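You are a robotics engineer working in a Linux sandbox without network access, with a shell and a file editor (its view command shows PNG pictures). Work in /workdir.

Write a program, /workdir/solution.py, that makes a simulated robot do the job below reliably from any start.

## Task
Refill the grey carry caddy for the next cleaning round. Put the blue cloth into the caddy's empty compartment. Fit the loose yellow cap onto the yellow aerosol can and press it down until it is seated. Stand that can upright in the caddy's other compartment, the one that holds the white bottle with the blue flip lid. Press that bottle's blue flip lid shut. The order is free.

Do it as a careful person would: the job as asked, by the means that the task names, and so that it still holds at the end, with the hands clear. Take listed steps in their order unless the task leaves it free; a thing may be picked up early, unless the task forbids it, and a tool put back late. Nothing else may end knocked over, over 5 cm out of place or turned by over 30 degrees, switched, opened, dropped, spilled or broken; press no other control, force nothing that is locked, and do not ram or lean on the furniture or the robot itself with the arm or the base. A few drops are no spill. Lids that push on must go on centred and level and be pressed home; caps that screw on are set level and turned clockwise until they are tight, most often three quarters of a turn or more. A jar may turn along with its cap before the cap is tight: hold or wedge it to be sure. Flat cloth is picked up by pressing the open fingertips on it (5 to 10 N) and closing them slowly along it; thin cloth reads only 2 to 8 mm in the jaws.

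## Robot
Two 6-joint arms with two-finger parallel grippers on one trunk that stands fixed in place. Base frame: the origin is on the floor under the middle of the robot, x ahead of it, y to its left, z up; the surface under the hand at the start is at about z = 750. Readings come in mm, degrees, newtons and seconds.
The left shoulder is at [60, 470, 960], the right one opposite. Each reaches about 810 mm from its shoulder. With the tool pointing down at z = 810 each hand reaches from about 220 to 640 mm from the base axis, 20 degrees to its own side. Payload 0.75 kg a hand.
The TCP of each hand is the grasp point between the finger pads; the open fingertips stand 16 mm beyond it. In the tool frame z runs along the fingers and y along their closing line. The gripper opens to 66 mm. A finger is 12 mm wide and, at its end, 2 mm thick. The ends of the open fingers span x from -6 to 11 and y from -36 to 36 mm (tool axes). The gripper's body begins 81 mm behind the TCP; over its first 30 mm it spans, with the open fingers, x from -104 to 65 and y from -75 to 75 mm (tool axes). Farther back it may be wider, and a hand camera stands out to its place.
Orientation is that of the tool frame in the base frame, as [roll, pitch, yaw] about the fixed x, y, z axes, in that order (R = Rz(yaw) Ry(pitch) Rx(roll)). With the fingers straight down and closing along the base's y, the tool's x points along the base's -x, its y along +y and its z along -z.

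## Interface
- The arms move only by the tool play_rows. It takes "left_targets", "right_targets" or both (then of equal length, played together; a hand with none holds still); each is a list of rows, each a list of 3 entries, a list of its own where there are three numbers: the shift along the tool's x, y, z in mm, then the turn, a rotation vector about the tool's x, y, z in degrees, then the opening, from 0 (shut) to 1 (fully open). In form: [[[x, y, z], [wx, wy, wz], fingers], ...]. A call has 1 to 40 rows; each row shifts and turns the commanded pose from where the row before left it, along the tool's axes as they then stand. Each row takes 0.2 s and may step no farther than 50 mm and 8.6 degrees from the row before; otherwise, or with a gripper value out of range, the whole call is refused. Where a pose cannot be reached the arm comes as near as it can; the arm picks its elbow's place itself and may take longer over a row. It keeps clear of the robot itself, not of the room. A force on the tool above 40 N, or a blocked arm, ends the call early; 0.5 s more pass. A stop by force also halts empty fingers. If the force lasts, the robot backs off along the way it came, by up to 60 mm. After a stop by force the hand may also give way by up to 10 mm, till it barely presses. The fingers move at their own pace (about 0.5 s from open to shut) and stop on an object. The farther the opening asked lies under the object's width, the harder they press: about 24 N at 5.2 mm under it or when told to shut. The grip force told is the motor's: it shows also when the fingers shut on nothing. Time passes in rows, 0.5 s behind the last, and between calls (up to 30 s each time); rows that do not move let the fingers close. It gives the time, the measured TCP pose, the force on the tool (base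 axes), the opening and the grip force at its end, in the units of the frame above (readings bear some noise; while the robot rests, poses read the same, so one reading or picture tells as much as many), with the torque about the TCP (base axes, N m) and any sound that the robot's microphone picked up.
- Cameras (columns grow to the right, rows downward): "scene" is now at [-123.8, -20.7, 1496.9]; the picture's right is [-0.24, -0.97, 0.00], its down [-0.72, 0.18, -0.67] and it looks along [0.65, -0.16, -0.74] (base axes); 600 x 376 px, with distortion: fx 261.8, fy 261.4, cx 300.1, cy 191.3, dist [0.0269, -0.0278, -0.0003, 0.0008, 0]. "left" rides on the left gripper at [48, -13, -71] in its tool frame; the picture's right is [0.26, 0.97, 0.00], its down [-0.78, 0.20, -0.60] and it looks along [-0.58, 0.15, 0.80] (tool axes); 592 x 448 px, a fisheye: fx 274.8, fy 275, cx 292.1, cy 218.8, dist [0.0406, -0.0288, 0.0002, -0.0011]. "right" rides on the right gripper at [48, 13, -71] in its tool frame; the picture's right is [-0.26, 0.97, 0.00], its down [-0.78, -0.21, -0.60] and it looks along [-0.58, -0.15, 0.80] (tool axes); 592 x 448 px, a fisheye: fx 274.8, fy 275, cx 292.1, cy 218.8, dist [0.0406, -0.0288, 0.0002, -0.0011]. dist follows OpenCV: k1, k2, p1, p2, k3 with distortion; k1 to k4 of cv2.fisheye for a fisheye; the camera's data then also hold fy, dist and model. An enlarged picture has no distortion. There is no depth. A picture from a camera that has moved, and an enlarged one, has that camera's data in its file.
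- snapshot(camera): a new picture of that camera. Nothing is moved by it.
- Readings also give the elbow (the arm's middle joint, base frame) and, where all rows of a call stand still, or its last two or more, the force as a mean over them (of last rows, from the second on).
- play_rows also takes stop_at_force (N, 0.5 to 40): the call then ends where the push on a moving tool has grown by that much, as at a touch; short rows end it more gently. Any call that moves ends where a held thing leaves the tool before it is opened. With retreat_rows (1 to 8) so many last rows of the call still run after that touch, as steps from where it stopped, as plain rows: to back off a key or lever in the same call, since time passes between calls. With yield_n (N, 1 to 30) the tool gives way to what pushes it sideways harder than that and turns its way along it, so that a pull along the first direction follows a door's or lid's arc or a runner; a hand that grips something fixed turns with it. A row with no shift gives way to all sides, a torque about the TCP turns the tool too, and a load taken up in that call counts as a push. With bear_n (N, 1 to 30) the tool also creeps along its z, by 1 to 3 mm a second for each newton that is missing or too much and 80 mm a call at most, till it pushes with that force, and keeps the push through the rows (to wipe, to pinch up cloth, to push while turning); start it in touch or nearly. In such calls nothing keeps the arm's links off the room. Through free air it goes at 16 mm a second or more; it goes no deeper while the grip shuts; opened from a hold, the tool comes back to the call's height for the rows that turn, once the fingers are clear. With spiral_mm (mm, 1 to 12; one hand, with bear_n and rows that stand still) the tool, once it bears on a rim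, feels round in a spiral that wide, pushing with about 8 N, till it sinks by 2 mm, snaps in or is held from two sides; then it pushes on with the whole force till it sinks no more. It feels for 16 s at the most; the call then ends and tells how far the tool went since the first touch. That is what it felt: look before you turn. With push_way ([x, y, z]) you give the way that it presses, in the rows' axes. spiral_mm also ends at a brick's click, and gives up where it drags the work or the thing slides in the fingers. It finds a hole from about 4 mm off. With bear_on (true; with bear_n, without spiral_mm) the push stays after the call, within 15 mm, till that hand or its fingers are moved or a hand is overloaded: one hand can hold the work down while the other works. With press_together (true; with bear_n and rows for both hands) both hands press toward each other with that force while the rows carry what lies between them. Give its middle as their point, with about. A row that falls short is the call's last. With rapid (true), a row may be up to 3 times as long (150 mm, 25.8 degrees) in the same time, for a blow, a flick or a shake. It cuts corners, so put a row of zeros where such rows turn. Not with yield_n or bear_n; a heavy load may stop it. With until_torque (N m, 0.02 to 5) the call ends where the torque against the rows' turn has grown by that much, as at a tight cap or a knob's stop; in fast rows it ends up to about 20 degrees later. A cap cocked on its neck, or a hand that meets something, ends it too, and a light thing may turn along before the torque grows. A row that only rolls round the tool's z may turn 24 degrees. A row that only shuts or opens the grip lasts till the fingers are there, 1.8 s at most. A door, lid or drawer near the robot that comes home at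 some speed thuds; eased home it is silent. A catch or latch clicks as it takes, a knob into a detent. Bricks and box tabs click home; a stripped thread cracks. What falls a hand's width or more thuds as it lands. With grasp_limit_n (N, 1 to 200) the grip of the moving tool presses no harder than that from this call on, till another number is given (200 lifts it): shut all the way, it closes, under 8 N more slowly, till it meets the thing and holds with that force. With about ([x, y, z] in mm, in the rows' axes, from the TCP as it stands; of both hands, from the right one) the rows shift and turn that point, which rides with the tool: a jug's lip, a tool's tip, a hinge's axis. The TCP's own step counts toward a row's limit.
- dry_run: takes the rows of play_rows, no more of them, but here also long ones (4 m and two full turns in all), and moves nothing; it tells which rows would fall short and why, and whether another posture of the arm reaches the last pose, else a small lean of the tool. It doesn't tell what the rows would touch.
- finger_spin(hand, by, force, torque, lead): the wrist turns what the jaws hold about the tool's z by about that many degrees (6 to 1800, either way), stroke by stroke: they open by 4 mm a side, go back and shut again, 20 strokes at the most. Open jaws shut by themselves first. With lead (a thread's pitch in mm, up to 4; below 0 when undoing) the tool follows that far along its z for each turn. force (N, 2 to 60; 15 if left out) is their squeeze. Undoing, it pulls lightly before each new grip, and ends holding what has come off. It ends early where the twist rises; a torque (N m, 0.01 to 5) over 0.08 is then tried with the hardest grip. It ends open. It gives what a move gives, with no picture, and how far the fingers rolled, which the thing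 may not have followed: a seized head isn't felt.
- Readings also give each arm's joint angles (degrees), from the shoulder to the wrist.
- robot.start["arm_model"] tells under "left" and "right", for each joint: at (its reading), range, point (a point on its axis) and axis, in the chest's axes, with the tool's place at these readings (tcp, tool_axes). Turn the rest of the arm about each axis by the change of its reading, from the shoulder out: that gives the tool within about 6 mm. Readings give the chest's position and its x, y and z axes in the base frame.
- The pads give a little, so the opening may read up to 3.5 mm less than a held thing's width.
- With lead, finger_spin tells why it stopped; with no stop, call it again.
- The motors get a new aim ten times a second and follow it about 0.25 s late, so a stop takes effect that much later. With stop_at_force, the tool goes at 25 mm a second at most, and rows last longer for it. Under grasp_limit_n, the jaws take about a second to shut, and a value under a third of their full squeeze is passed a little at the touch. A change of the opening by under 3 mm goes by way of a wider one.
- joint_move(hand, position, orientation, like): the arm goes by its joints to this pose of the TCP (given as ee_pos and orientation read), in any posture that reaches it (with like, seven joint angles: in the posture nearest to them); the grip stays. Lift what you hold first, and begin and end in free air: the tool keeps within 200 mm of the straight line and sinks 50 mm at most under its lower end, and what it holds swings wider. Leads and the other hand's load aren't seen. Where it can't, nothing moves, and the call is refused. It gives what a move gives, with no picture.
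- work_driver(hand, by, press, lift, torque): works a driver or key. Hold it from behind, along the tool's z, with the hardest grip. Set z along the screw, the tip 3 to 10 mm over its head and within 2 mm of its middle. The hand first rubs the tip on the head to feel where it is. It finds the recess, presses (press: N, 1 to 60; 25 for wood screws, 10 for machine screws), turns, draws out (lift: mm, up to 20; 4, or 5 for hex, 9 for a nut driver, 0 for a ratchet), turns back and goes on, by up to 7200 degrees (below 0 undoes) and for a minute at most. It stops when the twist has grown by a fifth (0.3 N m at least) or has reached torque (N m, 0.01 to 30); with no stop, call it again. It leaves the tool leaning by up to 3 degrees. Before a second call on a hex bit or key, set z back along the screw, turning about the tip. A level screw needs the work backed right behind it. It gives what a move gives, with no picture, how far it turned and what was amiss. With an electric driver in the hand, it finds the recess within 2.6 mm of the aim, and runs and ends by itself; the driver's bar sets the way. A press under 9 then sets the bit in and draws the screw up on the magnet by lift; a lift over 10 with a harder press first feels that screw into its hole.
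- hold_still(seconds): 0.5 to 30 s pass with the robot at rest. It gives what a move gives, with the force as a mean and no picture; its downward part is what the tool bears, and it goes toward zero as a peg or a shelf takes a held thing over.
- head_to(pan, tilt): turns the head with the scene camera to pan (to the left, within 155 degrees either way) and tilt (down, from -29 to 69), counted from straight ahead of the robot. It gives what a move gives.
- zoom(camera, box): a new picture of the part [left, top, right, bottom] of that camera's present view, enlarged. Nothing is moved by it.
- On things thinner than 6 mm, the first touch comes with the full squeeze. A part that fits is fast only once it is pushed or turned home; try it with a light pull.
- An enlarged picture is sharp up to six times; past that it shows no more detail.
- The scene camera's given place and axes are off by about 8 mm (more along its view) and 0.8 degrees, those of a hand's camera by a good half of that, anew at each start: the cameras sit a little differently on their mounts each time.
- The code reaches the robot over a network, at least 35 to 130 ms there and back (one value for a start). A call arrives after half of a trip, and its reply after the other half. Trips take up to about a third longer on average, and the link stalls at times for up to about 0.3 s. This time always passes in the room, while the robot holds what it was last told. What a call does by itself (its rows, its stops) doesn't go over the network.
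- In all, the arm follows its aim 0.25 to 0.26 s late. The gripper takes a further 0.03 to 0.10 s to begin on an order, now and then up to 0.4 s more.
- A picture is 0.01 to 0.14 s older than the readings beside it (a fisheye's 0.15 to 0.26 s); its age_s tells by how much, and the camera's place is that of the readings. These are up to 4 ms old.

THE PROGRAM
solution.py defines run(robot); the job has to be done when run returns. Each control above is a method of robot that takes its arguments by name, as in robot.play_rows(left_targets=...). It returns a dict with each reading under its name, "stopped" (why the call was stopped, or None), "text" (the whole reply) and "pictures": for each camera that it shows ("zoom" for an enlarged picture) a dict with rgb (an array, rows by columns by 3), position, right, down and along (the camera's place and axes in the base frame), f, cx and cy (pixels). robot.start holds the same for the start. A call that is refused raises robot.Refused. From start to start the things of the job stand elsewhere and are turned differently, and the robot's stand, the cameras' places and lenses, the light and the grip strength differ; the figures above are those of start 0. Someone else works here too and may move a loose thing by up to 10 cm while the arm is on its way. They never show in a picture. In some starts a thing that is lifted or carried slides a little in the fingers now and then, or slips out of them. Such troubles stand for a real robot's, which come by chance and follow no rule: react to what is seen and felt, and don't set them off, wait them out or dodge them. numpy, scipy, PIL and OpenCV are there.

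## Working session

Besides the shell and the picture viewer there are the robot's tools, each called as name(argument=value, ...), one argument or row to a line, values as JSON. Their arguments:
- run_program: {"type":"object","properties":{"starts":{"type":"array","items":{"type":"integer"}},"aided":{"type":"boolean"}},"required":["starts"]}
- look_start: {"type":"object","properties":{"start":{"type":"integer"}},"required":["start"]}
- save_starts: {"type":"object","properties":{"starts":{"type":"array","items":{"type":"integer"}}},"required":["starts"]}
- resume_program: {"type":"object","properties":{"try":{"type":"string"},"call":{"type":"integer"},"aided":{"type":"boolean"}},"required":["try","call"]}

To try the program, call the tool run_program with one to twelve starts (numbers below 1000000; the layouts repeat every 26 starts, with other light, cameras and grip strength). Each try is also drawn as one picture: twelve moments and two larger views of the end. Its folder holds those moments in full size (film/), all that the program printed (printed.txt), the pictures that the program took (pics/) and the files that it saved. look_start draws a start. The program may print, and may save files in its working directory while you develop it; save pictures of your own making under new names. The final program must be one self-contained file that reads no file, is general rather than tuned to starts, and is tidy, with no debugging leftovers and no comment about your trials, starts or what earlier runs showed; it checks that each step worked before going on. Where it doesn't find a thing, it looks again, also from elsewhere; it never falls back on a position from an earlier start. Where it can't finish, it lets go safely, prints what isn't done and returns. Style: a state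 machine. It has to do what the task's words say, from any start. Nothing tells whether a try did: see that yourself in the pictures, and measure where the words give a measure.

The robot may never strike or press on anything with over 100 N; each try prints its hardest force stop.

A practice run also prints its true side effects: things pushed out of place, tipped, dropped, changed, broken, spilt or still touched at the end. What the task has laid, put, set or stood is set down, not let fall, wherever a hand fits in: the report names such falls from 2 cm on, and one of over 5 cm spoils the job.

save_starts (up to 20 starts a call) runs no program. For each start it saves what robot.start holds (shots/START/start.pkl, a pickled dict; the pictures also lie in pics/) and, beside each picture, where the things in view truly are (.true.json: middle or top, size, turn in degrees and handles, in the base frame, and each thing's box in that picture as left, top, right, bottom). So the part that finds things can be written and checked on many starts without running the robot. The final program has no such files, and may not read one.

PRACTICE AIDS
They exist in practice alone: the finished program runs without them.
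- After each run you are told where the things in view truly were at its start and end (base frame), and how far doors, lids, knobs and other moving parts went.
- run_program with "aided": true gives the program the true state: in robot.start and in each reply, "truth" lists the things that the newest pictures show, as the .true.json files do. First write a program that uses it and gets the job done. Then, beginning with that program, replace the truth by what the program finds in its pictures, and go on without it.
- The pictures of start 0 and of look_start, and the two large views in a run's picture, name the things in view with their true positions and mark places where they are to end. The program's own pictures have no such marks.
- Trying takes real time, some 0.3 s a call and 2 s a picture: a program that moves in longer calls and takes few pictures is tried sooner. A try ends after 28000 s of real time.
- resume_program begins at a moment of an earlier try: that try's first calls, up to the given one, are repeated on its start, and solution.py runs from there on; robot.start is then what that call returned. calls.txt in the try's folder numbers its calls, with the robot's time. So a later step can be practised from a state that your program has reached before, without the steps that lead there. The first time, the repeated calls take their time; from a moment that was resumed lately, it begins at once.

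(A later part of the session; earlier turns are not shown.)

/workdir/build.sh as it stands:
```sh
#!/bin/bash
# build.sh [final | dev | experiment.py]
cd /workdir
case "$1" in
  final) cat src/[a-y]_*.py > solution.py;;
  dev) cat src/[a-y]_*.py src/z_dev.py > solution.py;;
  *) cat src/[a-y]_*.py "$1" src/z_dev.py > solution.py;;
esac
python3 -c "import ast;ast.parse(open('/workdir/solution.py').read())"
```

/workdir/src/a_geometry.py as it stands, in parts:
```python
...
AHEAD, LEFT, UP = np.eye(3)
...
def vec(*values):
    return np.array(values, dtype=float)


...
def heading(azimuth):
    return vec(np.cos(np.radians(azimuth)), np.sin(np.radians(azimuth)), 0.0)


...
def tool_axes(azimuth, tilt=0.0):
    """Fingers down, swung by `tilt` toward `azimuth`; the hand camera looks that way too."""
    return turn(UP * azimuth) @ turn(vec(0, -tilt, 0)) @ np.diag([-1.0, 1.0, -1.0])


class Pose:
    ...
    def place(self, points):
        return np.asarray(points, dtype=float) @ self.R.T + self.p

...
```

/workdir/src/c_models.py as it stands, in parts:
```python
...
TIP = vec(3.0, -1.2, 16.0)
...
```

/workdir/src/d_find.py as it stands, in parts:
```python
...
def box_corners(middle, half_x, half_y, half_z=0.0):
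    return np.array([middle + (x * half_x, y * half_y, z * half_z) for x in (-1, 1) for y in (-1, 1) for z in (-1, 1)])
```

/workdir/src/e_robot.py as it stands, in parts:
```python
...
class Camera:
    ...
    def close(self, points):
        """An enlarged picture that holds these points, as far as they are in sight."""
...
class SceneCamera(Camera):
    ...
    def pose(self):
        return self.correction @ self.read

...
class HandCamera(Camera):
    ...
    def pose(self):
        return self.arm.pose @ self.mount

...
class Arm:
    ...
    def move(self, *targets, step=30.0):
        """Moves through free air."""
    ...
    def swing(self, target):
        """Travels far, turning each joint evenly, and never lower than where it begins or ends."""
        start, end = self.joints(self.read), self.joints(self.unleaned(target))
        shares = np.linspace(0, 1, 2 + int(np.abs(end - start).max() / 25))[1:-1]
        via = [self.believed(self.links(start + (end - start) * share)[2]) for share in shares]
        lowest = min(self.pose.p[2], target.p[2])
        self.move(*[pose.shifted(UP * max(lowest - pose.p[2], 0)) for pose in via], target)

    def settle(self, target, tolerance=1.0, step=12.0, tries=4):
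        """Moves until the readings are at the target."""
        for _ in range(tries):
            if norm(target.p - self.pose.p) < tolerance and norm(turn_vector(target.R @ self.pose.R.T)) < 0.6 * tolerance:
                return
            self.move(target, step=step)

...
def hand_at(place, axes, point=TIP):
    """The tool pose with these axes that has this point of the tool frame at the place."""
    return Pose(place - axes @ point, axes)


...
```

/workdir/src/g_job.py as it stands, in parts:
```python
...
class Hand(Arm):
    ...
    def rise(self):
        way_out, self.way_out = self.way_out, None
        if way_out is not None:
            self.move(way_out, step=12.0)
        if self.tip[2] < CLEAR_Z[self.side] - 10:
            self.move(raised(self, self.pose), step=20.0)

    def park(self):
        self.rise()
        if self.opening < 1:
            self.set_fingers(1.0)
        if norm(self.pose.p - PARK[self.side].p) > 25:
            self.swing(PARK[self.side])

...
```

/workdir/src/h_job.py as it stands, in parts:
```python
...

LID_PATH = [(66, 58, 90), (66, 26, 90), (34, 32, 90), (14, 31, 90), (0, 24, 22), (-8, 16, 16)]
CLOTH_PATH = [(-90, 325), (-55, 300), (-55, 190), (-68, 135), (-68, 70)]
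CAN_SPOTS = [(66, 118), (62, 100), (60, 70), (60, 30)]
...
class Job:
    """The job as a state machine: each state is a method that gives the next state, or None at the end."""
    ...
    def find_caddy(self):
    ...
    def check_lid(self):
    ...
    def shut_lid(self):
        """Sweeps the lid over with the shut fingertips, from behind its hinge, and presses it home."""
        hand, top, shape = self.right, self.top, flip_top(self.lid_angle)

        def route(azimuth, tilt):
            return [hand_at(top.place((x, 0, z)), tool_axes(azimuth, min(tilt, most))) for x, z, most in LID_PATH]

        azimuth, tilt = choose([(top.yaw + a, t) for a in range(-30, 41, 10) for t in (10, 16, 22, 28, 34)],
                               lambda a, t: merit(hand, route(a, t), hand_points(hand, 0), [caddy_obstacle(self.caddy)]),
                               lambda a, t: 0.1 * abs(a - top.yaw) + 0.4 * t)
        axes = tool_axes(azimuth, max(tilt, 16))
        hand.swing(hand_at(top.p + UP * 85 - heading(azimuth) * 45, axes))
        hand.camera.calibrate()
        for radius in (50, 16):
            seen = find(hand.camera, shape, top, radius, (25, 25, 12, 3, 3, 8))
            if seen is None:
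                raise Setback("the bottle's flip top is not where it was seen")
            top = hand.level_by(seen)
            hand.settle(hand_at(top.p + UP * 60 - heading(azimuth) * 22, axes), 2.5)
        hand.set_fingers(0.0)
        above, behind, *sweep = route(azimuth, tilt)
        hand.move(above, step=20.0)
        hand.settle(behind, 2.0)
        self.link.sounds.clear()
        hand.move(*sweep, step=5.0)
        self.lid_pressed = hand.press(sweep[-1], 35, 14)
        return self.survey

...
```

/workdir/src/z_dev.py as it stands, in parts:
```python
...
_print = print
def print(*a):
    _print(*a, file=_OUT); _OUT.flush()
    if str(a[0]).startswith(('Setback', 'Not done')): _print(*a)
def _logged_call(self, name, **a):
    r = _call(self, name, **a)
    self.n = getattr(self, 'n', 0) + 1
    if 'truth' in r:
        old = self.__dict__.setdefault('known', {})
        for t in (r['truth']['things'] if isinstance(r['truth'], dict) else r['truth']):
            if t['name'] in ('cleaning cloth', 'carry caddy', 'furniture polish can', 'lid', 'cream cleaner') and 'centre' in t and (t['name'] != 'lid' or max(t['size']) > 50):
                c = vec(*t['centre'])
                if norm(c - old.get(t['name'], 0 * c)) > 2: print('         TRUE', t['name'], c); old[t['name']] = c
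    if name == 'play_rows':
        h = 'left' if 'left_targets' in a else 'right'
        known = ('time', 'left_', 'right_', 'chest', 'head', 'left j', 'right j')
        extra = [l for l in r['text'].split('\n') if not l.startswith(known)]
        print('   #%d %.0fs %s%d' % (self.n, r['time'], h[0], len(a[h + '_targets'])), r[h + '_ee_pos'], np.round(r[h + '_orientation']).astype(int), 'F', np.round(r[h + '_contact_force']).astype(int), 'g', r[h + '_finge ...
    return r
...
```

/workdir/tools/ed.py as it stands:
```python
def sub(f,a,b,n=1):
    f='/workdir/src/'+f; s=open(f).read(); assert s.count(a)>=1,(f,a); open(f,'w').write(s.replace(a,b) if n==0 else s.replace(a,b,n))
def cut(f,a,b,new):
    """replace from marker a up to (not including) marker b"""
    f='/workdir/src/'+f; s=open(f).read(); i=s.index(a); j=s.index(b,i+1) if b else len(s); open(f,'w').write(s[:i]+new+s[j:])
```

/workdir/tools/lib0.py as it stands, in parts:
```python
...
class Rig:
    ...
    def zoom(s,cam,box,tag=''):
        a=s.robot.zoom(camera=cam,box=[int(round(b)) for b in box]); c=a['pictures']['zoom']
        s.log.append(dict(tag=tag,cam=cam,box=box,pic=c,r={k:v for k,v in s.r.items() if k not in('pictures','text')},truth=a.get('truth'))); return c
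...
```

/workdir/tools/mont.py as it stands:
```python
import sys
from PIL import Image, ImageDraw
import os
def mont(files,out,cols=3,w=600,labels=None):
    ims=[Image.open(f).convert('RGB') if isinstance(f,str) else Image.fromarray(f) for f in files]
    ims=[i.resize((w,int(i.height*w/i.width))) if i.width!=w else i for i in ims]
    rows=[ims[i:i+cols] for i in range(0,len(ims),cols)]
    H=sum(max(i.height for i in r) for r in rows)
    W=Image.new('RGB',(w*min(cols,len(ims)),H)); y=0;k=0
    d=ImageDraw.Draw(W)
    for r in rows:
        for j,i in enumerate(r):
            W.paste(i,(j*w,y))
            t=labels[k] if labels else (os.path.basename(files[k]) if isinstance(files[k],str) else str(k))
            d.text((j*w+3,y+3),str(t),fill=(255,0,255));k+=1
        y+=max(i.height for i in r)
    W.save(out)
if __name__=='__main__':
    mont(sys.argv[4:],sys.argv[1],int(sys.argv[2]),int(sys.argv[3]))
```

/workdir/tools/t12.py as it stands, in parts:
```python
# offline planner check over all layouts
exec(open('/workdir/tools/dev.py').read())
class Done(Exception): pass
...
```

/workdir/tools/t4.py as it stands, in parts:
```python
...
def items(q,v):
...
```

run_program(
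  starts=[1],
  aided=true,
)

```text
start 1: the program ran to its end; ended at 39 s after 41 calls; force stops 0; side effects: none; picture: runs/016_start1/film.png
truly, at the start (base frame, mm): cleaning cloth middle [320.0, -502.0, 753.0], its own corners [[182.0, -382.0, 753.0], [199.0, -638.0, 753.0], [457.0, -622.0, 754.0], [440.0, -365.0, 755.0]], 100% lying open; caddy top [331.0, -140.0, 755.0], turned -90.0 degrees; furniture polish can middle [338.0, 102.0, 847.0], turned 39.0 degrees; caddy top [448.0, -140.0, 755.0], turned -90.0 degrees; cream cleaner flip lid middle [482.0, -251.0, 977.0], turned to 120.0 degrees (shut 0.0, open 150.0); cream cleaner middle [448.0, -250.0, 857.0], turned -90.0 degrees; carry caddy middle [390.0, -140.0, 856.0], turned -90.0 degrees
truly, at the end (base frame, mm): cleaning cloth middle [320.0, -502.0, 753.0], its own corners [[182.0, -382.0, 753.0], [199.0, -638.0, 753.0], [457.0, -622.0, 754.0], [440.0, -365.0, 755.0]], 100% lying open; caddy top [331.0, -140.0, 755.0], turned -90.0 degrees; furniture polish can middle [338.0, 102.0, 847.0], turned 39.0 degrees; caddy top [448.0, -140.0, 755.0], turned -90.0 degrees; cream cleaner flip lid middle [448.0, -251.0, 965.0], turned to -0.0 degrees (shut 0.0, open 150.0); cream cleaner middle [448.0, -250.0, 857.0], turned -90.0 degrees; carry caddy middle [390.0, -140.0, 856.0], turned -90.0 degrees; paper cup middle [570.0, -80.0, 806.0], turned -90.0 degrees; spare bin bag middle [506.0, 74.0, 762.0]; empty can middle [660.0, 10.0, 807.0], turned -90.0 degrees; lid middle [760.0, -70.0, 960.0], turned -90.0 degrees; water bottle middle [760.0, -70.0, 856.0], turned -90.0 degrees; mug middle [670.0, 140.0, 797.0], turned 110.0 degrees; lid middle [370.0, 220.0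, 776.0], turned -90.0 degrees; spray bottle trigger middle [713.0, -540.0, 975.0], turned to -0.0 degrees (shut 0.0, open 20.0); sponge middle [550.0, -540.0, 766.0]
truly, parts that move: cream cleaner flip lid turns from 0 (shut) to 150 (open) degrees: 120 at the start, -0 to 120 on the way, -0 at the end; spray bottle trigger turns from 0 (shut) to 20 (open) degrees: -0 at the start, -0 to -0 on the way, -0 at the end
```

```bash
cd /workdir && sed -n '/== shut_lid/,$p' runs/016_start1/log.txt | grep -v "'name': 'cream cleaner'," | cut -c1-170 | tail -48; cd runs/016_start1/pics; python3 ../../../tools/mont.py ../../../view/a.png 6 300 $(ls *zoom.png | tail -n 12)
```

```text
== shut_lid 13s
   chose [-0.6 10. ] merit 52.9
   #9 16s r12 [404.3, -256.2, 1058.7] [-180   16  180] F [-11  -8  -5] g 66.1  
      fit5 calib fingers [-1.1 -2.1 -1.8] tilt [ 0.1  0.  -0.1] sup 0.85 vis 0.96 moved [-0.1 -0.1  0.2]
      fit6 wide flip_top [ 454.7 -259.1  957.9] tilt [-1.1 -0.4  4.1] sup 0.91 vis 1.00 moved [0. 0. 0.]
      fit7 close flip_top [ 453.6 -258.8  959.1] tilt [-2.5 -1.4  3.1] sup 0.90 vis 1.00 moved [-1.1  0.3  1.1]
   #14 19s r4 [428.3, -250.6, 1034.5] [-178   17  180] F [-12  -7  -4] g 66.1  
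   #15 20s r2 [427.8, -252.4, 1032.4] [-177   17 -180] F [13 10  4] g 66.1  
      fit8 wide flip_top [ 451.4 -254.2  957.9] tilt [-0.6 -0.5  2.8] sup 0.95 vis 1.00 moved [0. 0. 0.]
      fit9 close flip_top [ 451.4 -254.1  958. ] tilt [-0.9 -0.8  2.6] sup 0.89 vis 1.00 moved [-0.   0.1  0. ]
   #18 22s r1 [428.6, -253.3, 1032.6] [-177   18 -180] F [11  9  4] g 0.0  
   #19 24s r6 [516.2, -250.0, 1033.3] [-177   12 -180] F [-18  -9  -9] g 0.0  
   #20 25s r4 [516.4, -248.1, 999.8] [-176   12 -180] F [2 0 6] g 0.0  
   T {'name': 'cream cleaner flip lid', 'centre': [482.0, -251.0, 977.0], 'handles': [[490.0, -251.0, 997.0]], 'moves': 'turns', 'axis': [0.0, 1.0, 0.0], 'pivot': [468.0,
   #22 26s r4 [506.9, -248.7, 997.6] [-176   12 -180] F [20 10  4] g 0.0  
tip [ 506.6 -250.   981.3]
   T {'name': 'cream cleaner flip lid', 'centre': [482.0, -251.0, 977.0], 'handles': [[489.0, -251.0, 997.0]], 'moves': 'turns', 'axis': [0.0, 1.0, 0.01], 'pivot': [468.0
   #24 28s r4 [495.3, -249.1, 1004.3] [-176   12 -180] F [18 11  4] g 0.0  
tip [ 495.1 -250.3  988. ]
   T {'name': 'cream cleaner flip lid', 'centre': [475.0, -251.0, 980.0], 'handles': [[476.0, -251.0, 1002.0]], 'moves': 'turns', 'axis': [0.0, 1.0, 0.0], 'pivot': [468.0
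   #26 29s r4 [484.2, -251.1, 1006.0] [-177   12  180] F [17  9  4] g 0.0  
tip [ 484.  -252.3  989.7]
   T {'name': 'cream cleaner flip lid', 'centre': [469.0, -251.0, 981.0], 'handles': [[463.0, -251.0, 1002.0]], 'moves': 'turns', 'axis': [0.0, 1.0, 0.0], 'pivot': [468.0
   #28 31s r3 [474.6, -249.8, 1005.4] [-177   12 -180] F [14  9  2] g 0.0  
tip [ 474.5 -251.   989.1]
   T {'name': 'cream cleaner flip lid', 'centre': [464.0, -251.0, 981.0], 'handles': [[453.0, -251.0, 1000.0]], 'moves': 'turns', 'axis': [0.0, 1.0, 0.0], 'pivot': [468.0
   #30 32s r4 [463.2, -251.6, 1005.0] [-177   12  180] F [17  9  4] g 0.0  
tip [ 463.1 -252.8  988.7]
   T {'name': 'cream cleaner flip lid', 'centre': [457.0, -251.0, 978.0], 'handles': [[440.0, -251.0, 992.0]], 'moves': 'turns', 'axis': [0.0, 1.0, 0.0], 'pivot': [468.0,
   #32 33s r3 [459.3, -251.2, 1002.7] [-176   12 -180] F [15 10  2] g 0.0  
tip [ 459.1 -252.4  986.4]
   T {'name': 'cream cleaner flip lid', 'centre': [455.0, -251.0, 976.0], 'handles': [[436.0, -251.0, 987.0]], 'moves': 'turns', 'axis': [0.0, 1.0, 0.0], 'pivot': [468.0,
   #34 35s r3 [450.0, -252.2, 998.4] [-176   12 -180] F [15 10  3] g 0.0  
tip [ 449.8 -253.4  982.1]
   T {'name': 'cream cleaner flip lid', 'centre': [451.0, -251.0, 972.0], 'handles': [[430.0, -251.0, 977.0]], 'moves': 'turns', 'axis': [0.0, 1.0, 0.0], 'pivot': [468.0,
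   #36 36s r4 [442.9, -251.3, 989.6] [-177   12 -180] F [15  9  3] g 0.0  !! ['heard: click']
tip [ 442.6 -252.5  973.3]
   T {'name': 'cream cleaner flip lid', 'centre': [448.0, -251.0, 965.0], 'handles': [[426.0, -251.0, 961.0]], 'moves': 'turns', 'axis': [0.0, 1.0, 0.0], 'pivot': [468.0,
   #38 37s r2 [443.1, -251.4, 986.9] [-176   12  180] F [ 8  5 10] g 0.0  
   T {'name': 'cream cleaner flip lid', 'centre': [449.0, -251.0, 965.0], 'handles': [[427.0, -251.0, 961.0]], 'moves': 'turns', 'axis': [0.0, 1.0, 0.0], 'pivot': [469.0,
   #40 39s r4 [444.3, -251.2, 1045.4] [-176   13  179] F [ 1 -1 -8] g 0.0  
   T {'name': 'cream cleaner flip lid', 'centre': [448.0, -251.0, 965.0], 'handles': [[426.0, -251.0, 961.0]], 'moves': 'turns', 'axis': [0.0, 1.0, 0.0], 'pivot': [468.0,
```

View /workdir/view/a.png

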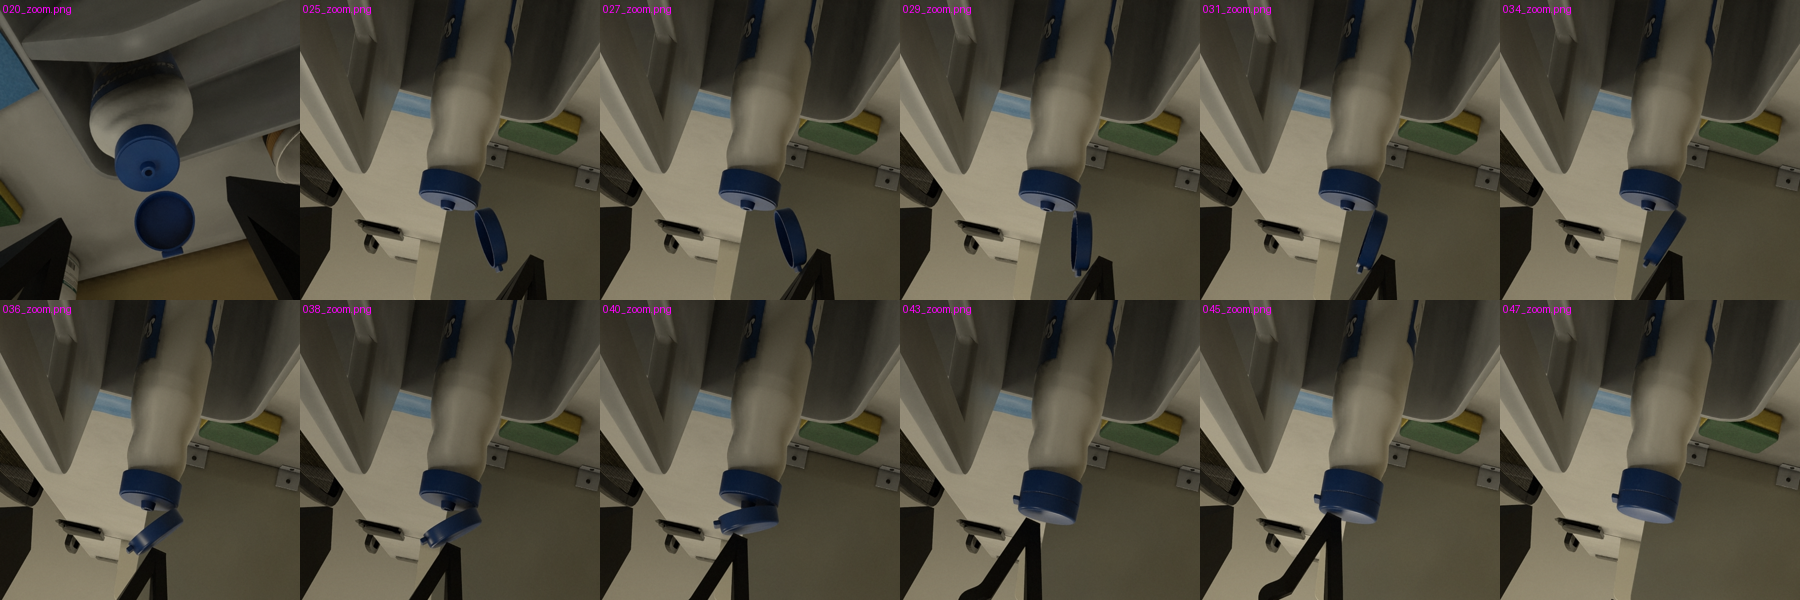

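```bash
cd /workdir && sed -n '/== shut_lid/,/== check_lid/p' runs/015_start1/log.txt | cut -c1-150 | tail -16; cat > exp6.py <<'EOF'

def run(robot):
    J = Job(robot)
    for h in (J.right, J.left): h.park()
    J.caddy = J.find_caddy(); J.check_lid()
    hand = J.right
    J.left.swing(hand_at(J.top.p + vec(0, 200, 75), tool_axes(-90, 60)))
    def shot():
        J.left.camera.close(box_corners(J.top.p - UP * 20, 75, 10, 75))
        for t in J.link.state['truth']['things'] if isinstance(J.link.state['truth'], dict) else J.link.state['truth']:
            if 'cream' in t['name']: print('   T', t['name'][6:], t['centre'], t.get('pivot'), t.get('handles'))
    ld = hand.lead
    def lead(targets, step, start=None):
        if step != 5.0: return ld(targets, step, start)
        if start is None: shot()
        r = ld(targets, step, start); print('tip', hand.tip); shot(); return r
    hand.lead = lead
    J.shut_lid(); hand.rise(); shot()
EOF
./build.sh exp6.py
```

```text
   #21 21s r2 [516.6, -248.9, 1002.2] [-177   13  180] F [-10  -6  -5] g 0.0  
   #22 22s r2 [516.5, -248.1, 1002.7] [-177   12  180] F [-16  -9  -5] g 0.0  
         TRUE cream cleaner [ 431. -251.  858.]
   #23 27s r20 [442.3, -251.6, 990.5] [-177   12 -180] F [15  9  4] g 0.0  
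   #24 28s r2 [443.6, -250.6, 989.9] [-177   13  180] F [ 5  3 11] g 0.0  
   #25 29s r2 [444.8, -250.7, 989.3] [-177   13  180] F [ 8  4 11] g 0.0  
   #26 30s r2 [442.9, -251.5, 983.3] [-177   12  180] F [2 0 7] g 0.0  
   #27 31s r2 [442.3, -251.8, 980.5] [-177   12  180] F [4 2 8] g 0.0  !! ['heard: click']
== survey 31s
         TRUE cream cleaner [ 451. -251.  857.]
   #28 32s r5 [442.0, -251.4, 1043.5] [-177   12  180] F [ 1  0 -8] g 0.0  
   #29 34s r1 [441.8, -250.9, 1046.0] [-177   12  180] F [ 1  2 -5] g 66.1  
         TRUE cream cleaner [ 448. -251.  857.]
   #30 37s r14 [246.4, -502.8, 1151.8] [-177    3  180] F [9 0 7] g 66.1  
      fit10 close caddy [ 395.1 -151.1  749.9] tilt [-0.  -0.  -0.2] sup 0.80 vis 1.00 moved [ 0.   0.1 -0.1]
== check_lid 37s
```

run_program(
  starts=[1],
  aided=true,
)

```text
start 1: the program ran to its end; ended at 31 s after 26 calls; force stops 0; side effects: none; picture: runs/017_start1/film.png
truly, at the start (base frame, mm): cleaning cloth middle [320.0, -502.0, 753.0], its own corners [[182.0, -382.0, 753.0], [199.0, -638.0, 753.0], [457.0, -622.0, 754.0], [440.0, -365.0, 755.0]], 100% lying open; caddy top [331.0, -140.0, 755.0], turned -90.0 degrees; furniture polish can middle [338.0, 102.0, 847.0], turned 39.0 degrees; caddy top [448.0, -140.0, 755.0], turned -90.0 degrees; cream cleaner flip lid middle [482.0, -251.0, 977.0], turned to 120.0 degrees (shut 0.0, open 150.0); cream cleaner middle [448.0, -250.0, 857.0], turned -90.0 degrees; carry caddy middle [390.0, -140.0, 856.0], turned -90.0 degrees
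truly, at the end (base frame, mm): cleaning cloth middle [320.0, -502.0, 753.0], its own corners [[182.0, -382.0, 753.0], [199.0, -638.0, 753.0], [457.0, -622.0, 754.0], [440.0, -365.0, 755.0]], 100% lying open; caddy top [331.0, -140.0, 755.0], turned -90.0 degrees; furniture polish can middle [338.0, 102.0, 847.0], turned 39.0 degrees; caddy top [448.0, -140.0, 755.0], turned -90.0 degrees; cream cleaner flip lid middle [448.0, -251.0, 965.0], turned to -0.0 degrees (shut 0.0, open 150.0); cream cleaner middle [448.0, -250.0, 857.0], turned -90.0 degrees; carry caddy middle [390.0, -140.0, 856.0], turned -90.0 degrees; paper cup middle [570.0, -80.0, 806.0], turned -90.0 degrees; spare bin bag middle [508.0, 75.0, 761.0]; empty can middle [660.0, 10.0, 807.0], turned -90.0 degrees; lid middle [760.0, -70.0, 960.0], turned -90.0 degrees; water bottle middle [760.0, -70.0, 856.0], turned -90.0 degrees; mug middle [670.0, 140.0, 797.0], turned 110.0 degrees; lid middle [370.0, 220.0, 776.0], turned -90.0 degrees; spray bottle trigger middle [713.0, -540.0, 975.0], turned to -0.0 degrees (shut 0.0, open 20.0); sponge middle [550.0, -540.0, 766.0]
truly, parts that move: cream cleaner flip lid turns from 0 (shut) to 150 (open) degrees: 120 at the start, -0 to 120 on the way, -0 at the end; spray bottle trigger turns from 0 (shut) to 20 (open) degrees: -0 at the start, -0 to -0 on the way, -0 at the end
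```

```bash
cd /workdir && sed -n '/== shut_lid/,$p' runs/017_start1/log.txt | cut -c1-150 | tail -26; cd runs/017_start1/pics; python3 ../../../tools/mont.py ../../../view/a.png 5 300 $(ls *zoom.png | tail -n 5)
```

```text
== shut_lid 12s
   chose [-0.7 10. ] merit 53.0
   #9 16s r12 [404.3, -257.5, 1059.7] [-180   16  180] F [-9 -8 -5] g 66.1  
      fit5 calib fingers [-1.1 -2.1 -1.8] tilt [ 0.1  0.  -0.1] sup 0.86 vis 0.96 moved [-0.1 -0.1  0.2]
      fit6 wide flip_top [ 454.6 -259.1  957.5] tilt [-1.1 -0.5  4.2] sup 0.92 vis 1.00 moved [0. 0. 0.]
      fit7 close flip_top [ 453.4 -258.6  958.9] tilt [-2.6 -1.5  3. ] sup 0.92 vis 1.00 moved [-1.2  0.5  1.3]
   #14 18s r4 [428.6, -251.7, 1033.9] [-177   18  180] F [-10  -8  -3] g 66.1  
      fit8 wide flip_top [ 451.3 -254.1  958.3] tilt [-0.5 -0.4  2.7] sup 0.95 vis 1.00 moved [0. 0. 0.]
      fit9 close flip_top [ 451.1 -254.   958.3] tilt [-0.8 -0.7  2.5] sup 0.89 vis 1.00 moved [-0.3  0.1 -0. ]
   #17 20s r1 [429.2, -251.4, 1034.0] [-177   18  180] F [-10  -9  -5] g 0.0  
   #18 22s r6 [516.9, -247.6, 1029.7] [-177   12 -180] F [-18  -9  -8] g 0.0  
   #19 23s r4 [516.0, -248.4, 999.3] [-177   12  180] F [18 11  4] g 0.0  
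   T cleaner flip lid [482.0, -251.0, 977.0] [468.0, -251.0, 961.0] [[490.0, -251.0, 997.0]]
   T cleaner [448.0, -250.0, 857.0] None None
   #21 28s r20 [442.8, -252.3, 990.8] [-177   12  180] F [15  9  2] g 0.0  !! ['heard: click']
tip [ 442.7 -253.5  974.5]
   T cleaner flip lid [448.0, -251.0, 965.0] [468.0, -251.0, 961.0] [[426.0, -251.0, 961.0]]
   T cleaner [448.0, -250.0, 857.0] None None
   #23 29s r2 [441.9, -252.4, 988.5] [-177   12 -180] F [4 2 5] g 0.0  
tip [ 441.7 -253.6  972.2]
   T cleaner flip lid [448.0, -251.0, 965.0] [468.0, -251.0, 961.0] [[426.0, -251.0, 961.0]]
   T cleaner [448.0, -250.0, 857.0] None None
   #25 31s r4 [442.0, -251.2, 1047.1] [-176   12 -180] F [ 1  0 -8] g 0.0  
   T cleaner flip lid [448.0, -251.0, 965.0] [468.0, -251.0, 961.0] [[426.0, -251.0, 961.0]]
   T cleaner [448.0, -250.0, 857.0] None None
```

View /workdir/view/a.png

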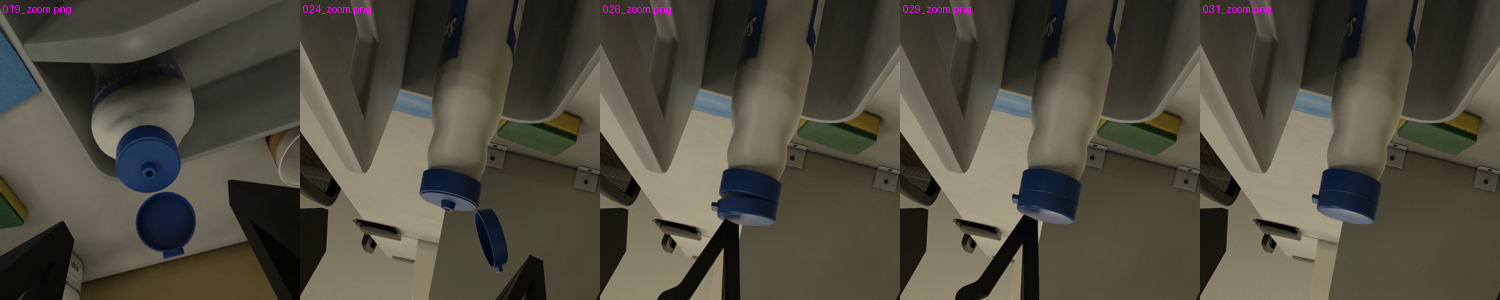

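```bash
cd /workdir && sed -n 20,29p runs/015_start1/calls.txt; sed -n '/== shut_lid/,/== check_lid/p' runs/015_start1/log.txt | cut -c1-150 | sed -n 8,18p; cat > solution.py <<'EOF'
def run(robot):
    def look():
        r = robot.zoom(camera='scene', box=[350, 110, 450, 200])
        for t in r['truth']['things'] if isinstance(r['truth'], dict) else r['truth']:
            if 'cream' in t['name']: print({k: v for k, v in t.items() if k != 'box'})
        robot.snapshot(camera='right')
    look()
    for i in range(3):
        r = robot.play_rows(right_targets=[[[0, 0, 4], [0, 0, 0], 0], [[0, 0, 0], [0, 0, 0], 0]]); print(r['right_ee_pos'], r['text'].splitlines()[-1])
        look()
EOF
```

```text
20 20.3 s play_rows
21 21.3 s play_rows
22 22.3 s play_rows
23 26.9 s play_rows
24 27.9 s play_rows
25 28.9 s play_rows
26 29.9 s play_rows
27 30.8 s play_rows
28 32.4 s play_rows
29 33.6 s play_rows
   #13 13s r4 [426.0, -254.1, 1033.5] [-178   17 -180] F [-1  1  4] g 66.1  
      fit8 wide flip_top [ 451.5 -255.   957.1] tilt [-0.7 -0.4  2.7] sup 0.95 vis 1.00 moved [0. 0. 0.]
      fit9 close flip_top [ 450.9 -254.1  957.6] tilt [-0.8 -0.6  2.8] sup 0.88 vis 1.00 moved [-0.6  0.8  0.5]
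   #16 15s r2 [427.0, -250.8, 1034.4] [-176   19 -180] F [-6 -6 -1] g 66.1  
   #17 16s r1 [427.4, -250.6, 1033.9] [-176   19 -180] F [-6 -5 -2] g 0.0  
   #18 18s r6 [517.4, -248.0, 1028.0] [-177   12  180] F [-18 -10  -7] g 0.0  
   #19 19s r4 [516.6, -249.0, 997.5] [-177   12  180] F [19 10  4] g 0.0  
   #20 20s r2 [515.2, -249.0, 997.7] [-177   12  180] F [20 10  4] g 0.0  
   #21 21s r2 [516.6, -248.9, 1002.2] [-177   13  180] F [-10  -6  -5] g 0.0  
   #22 22s r2 [516.5, -248.1, 1002.7] [-177   12  180] F [-16  -9  -5] g 0.0  
         TRUE cream cleaner [ 431. -251.  858.]
```

resume_program(
  try="015_start1",
  call=23,
  aided=true,
)

```text
start 1: the program ran to its end; ended at 31 s after 11 calls; force stops 0; side effects: cream cleaner lid is still touched; picture: runs/018_start1/film.png
truly, at the start (base frame, mm): cleaning cloth middle [320.0, -502.0, 753.0], its own corners [[182.0, -382.0, 753.0], [199.0, -638.0, 753.0], [457.0, -622.0, 754.0], [440.0, -365.0, 755.0]], 100% lying open; caddy top [331.0, -140.0, 755.0], turned -90.0 degrees; furniture polish can middle [338.0, 102.0, 847.0], turned 39.0 degrees; caddy top [448.0, -140.0, 755.0], turned -90.0 degrees; cream cleaner flip lid middle [482.0, -251.0, 977.0], turned to 120.0 degrees (shut 0.0, open 150.0); cream cleaner middle [448.0, -250.0, 857.0], turned -90.0 degrees; carry caddy middle [390.0, -140.0, 856.0], turned -90.0 degrees
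truly, at the end (base frame, mm): cleaning cloth middle [320.0, -502.0, 753.0], its own corners [[182.0, -382.0, 753.0], [199.0, -638.0, 753.0], [457.0, -622.0, 754.0], [440.0, -365.0, 755.0]], 100% lying open; caddy top [331.0, -140.0, 755.0], turned -90.0 degrees; furniture polish can middle [338.0, 102.0, 847.0], turned 39.0 degrees; caddy top [448.0, -140.0, 755.0], turned -90.0 degrees; cream cleaner flip lid middle [414.0, -252.0, 974.0], turned to 28.7 degrees (shut 0.0, open 150.0); cream cleaner middle [430.0, -251.0, 858.0], turned -90.0 degrees; carry caddy middle [390.0, -140.0, 856.0], turned -90.0 degrees; paper cup middle [570.0, -80.0, 806.0], turned -90.0 degrees; lid middle [760.0, -70.0, 960.0], turned -90.0 degrees; sponge middle [550.0, -540.0, 766.0]; empty can middle [660.0, 10.0, 807.0], turned -90.0 degrees; water bottle middle [760.0, -70.0, 856.0], turned -90.0 degrees; spare bin bag middle [508.0, 75.0, 761.0]; spray bottle middle [750.0, -540.0, 885.0], turned 0.0 degrees
truly, parts that move: cream cleaner flip lid turns from 0 (shut) to 150 (open) degrees: 120 at the start, 28.7 to 120 on the way, 28.7 at the end; spray bottle trigger turns from 0 (shut) to 20 (open) degrees: -0 at the start, -0 to -0 on the way, -0 at the end
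{'name': 'cream cleaner flip lid', 'centre': [417.0, -252.0, 978.0], 'handles': [[397.0, -252.0, 986.0]], 'moves': 'turns', 'axis': [0.0, 1.0, 0.01], 'pivot': [432.0, -252.0, 964.0], 'now': 41.1, 'shut_open': [0.0, 150.0]}
{'name': 'cream cleaner', 'centre': [431.0, -251.0, 858.0], 'size': [80.0, 46.0, 205.0], 'yaw': -90.0, 'tilt': 10, 'foot_top_z': [753.0, 964.0]}
[443.3, -250.9, 990.1] head pan, tilt: [-0.1, 51.9]
{'name': 'cream cleaner flip lid', 'centre': [418.0, -251.0, 978.0], 'handles': [[398.0, -251.0, 987.0]], 'moves': 'turns', 'axis': [0.0, 1.0, 0.01], 'pivot': [432.0, -251.0, 964.0], 'now': 43.2, 'shut_open': [0.0, 150.0]}
{'name': 'cream cleaner', 'centre': [431.0, -251.0, 858.0], 'size': [80.0, 46.0, 205.0], 'yaw': -90.0, 'tilt': 10, 'foot_top_z': [753.0, 964.0]}
[445.1, -251.0, 988.8] head pan, tilt: [-0.1, 51.9]
{'name': 'cream cleaner flip lid', 'centre': [418.0, -251.0, 978.0], 'handles': [[398.0, -251.0, 987.0]], 'moves': 'turns', 'axis': [0.0, 1.0, 0.01], 'pivot': [432.0, -251.0, 964.0], 'now': 43.5, 'shut_open': [0.0, 150.0]}
{'name': 'cream cleaner', 'centre': [431.0, -251.0, 858.0], 'size': [80.0, 46.0, 205.0], 'yaw': -90.0, 'tilt': 10, 'foot_top_z': [753.0, 964.0]}
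[444.0, -251.3, 986.2] head pan, tilt: [-0.1, 51.9]
{'name': 'cream cleaner flip lid', 'centre': [414.0, -252.0, 974.0], 'handles': [[393.0, -252.0, 978.0]], 'moves': 'turns', 'axis': [0.0, 1.0, 0.01], 'pivot': [432.0, -252.0, 964.0], 'now': 28.9, 'shut_open': [0.0, 150.0]}
{'name': 'cream cleaner', 'centre': [430.0, -251.0, 858.0], 'size': [80.0, 46.0, 205.0], 'yaw': -90.0, 'tilt': 10, 'foot_top_z': [753.0, 964.0]}
```

```bash
cd /workdir && python3 - <<'EOF'
import sys; sys.path.insert(0,'/workdir/tools')
from ed import *
cut('h_job.py','LID_PATH =','CLOTH_PATH','''LID_PATH = [(70, 62), (70, 31), (36, 34), (20, 36.5), (10, 31.5), (3, 24.5), (-1, 17)]
''')
sub('h_job.py','''[hand_at(top.place((x, 0, z)), tool_axes(azimuth, min(tilt, most))) for x, z, most in LID_PATH]''','''[hand_at(top.place((x, 0, z)), tool_axes(azimuth, tilt), TIP + AHEAD * 5) for x, z in LID_PATH]''')
sub('h_job.py','''"""Sweeps the lid over with the shut fingertips, from behind its hinge, and presses it home."""''','''"""Sweeps the lid over with the shut fingertips and presses it home.

        The fingertips spiral in toward the hinge, so that their friction bears down on the bottle and does not tip it."""''')
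sub('h_job.py','for t in (10, 16, 22, 28, 34)]','for t in (16, 22, 28, 34)]')
sub('h_job.py','axes = tool_axes(azimuth, max(tilt, 16))','axes = tool_axes(azimuth, tilt)')
sub('h_job.py','''        hand.settle(behind, 2.0)
''','''        hand.move(behind, step=10.0)
''')
sub('h_job.py','''            hand.settle(hand_at(top.p + UP * 60 - heading(azimuth) * 22, axes), 2.5)
''','''            hand.settle(hand_at(top.p + UP * 62 - heading(azimuth) * 22, axes), 6.0)
''')
sub('z_dev.py',"print('         TRUE', t['name'], c)","print('         TRUE', t['name'], c, 'tilt', t.get('tilt', 0))")
EOF
cat > exp6.py <<'EOF'

def run(robot):
    J = Job(robot)
    for h in (J.right, J.left): h.park()
    J.caddy = J.find_caddy(); J.check_lid()
    hand = J.right
    ld = hand.lead
    def lead(targets, step, start=None):
        r = ld(targets, step, start)
        if step <= 10:
            T = {t['name']: t for t in r['truth']}
            l = T.get('cream cleaner flip lid', {})
            _print(len(targets), 'corner', hand.pose.place(TIP + AHEAD * 5) - J.seen_top.p, 'lid', l.get('now'), l.get('pivot'), 'tilt', T.get('cream cleaner', {}).get('tilt'), J.link.sounds)
        return r
    hand.lead = lead
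    lb = hand.level_by
    def level_by(t):
        J.seen_top = lb(t); return J.seen_top
    hand.level_by = level_by
    J.shut_lid(); hand.rise()
EOF
./build.sh exp6.py
```

```text
(no output)
```

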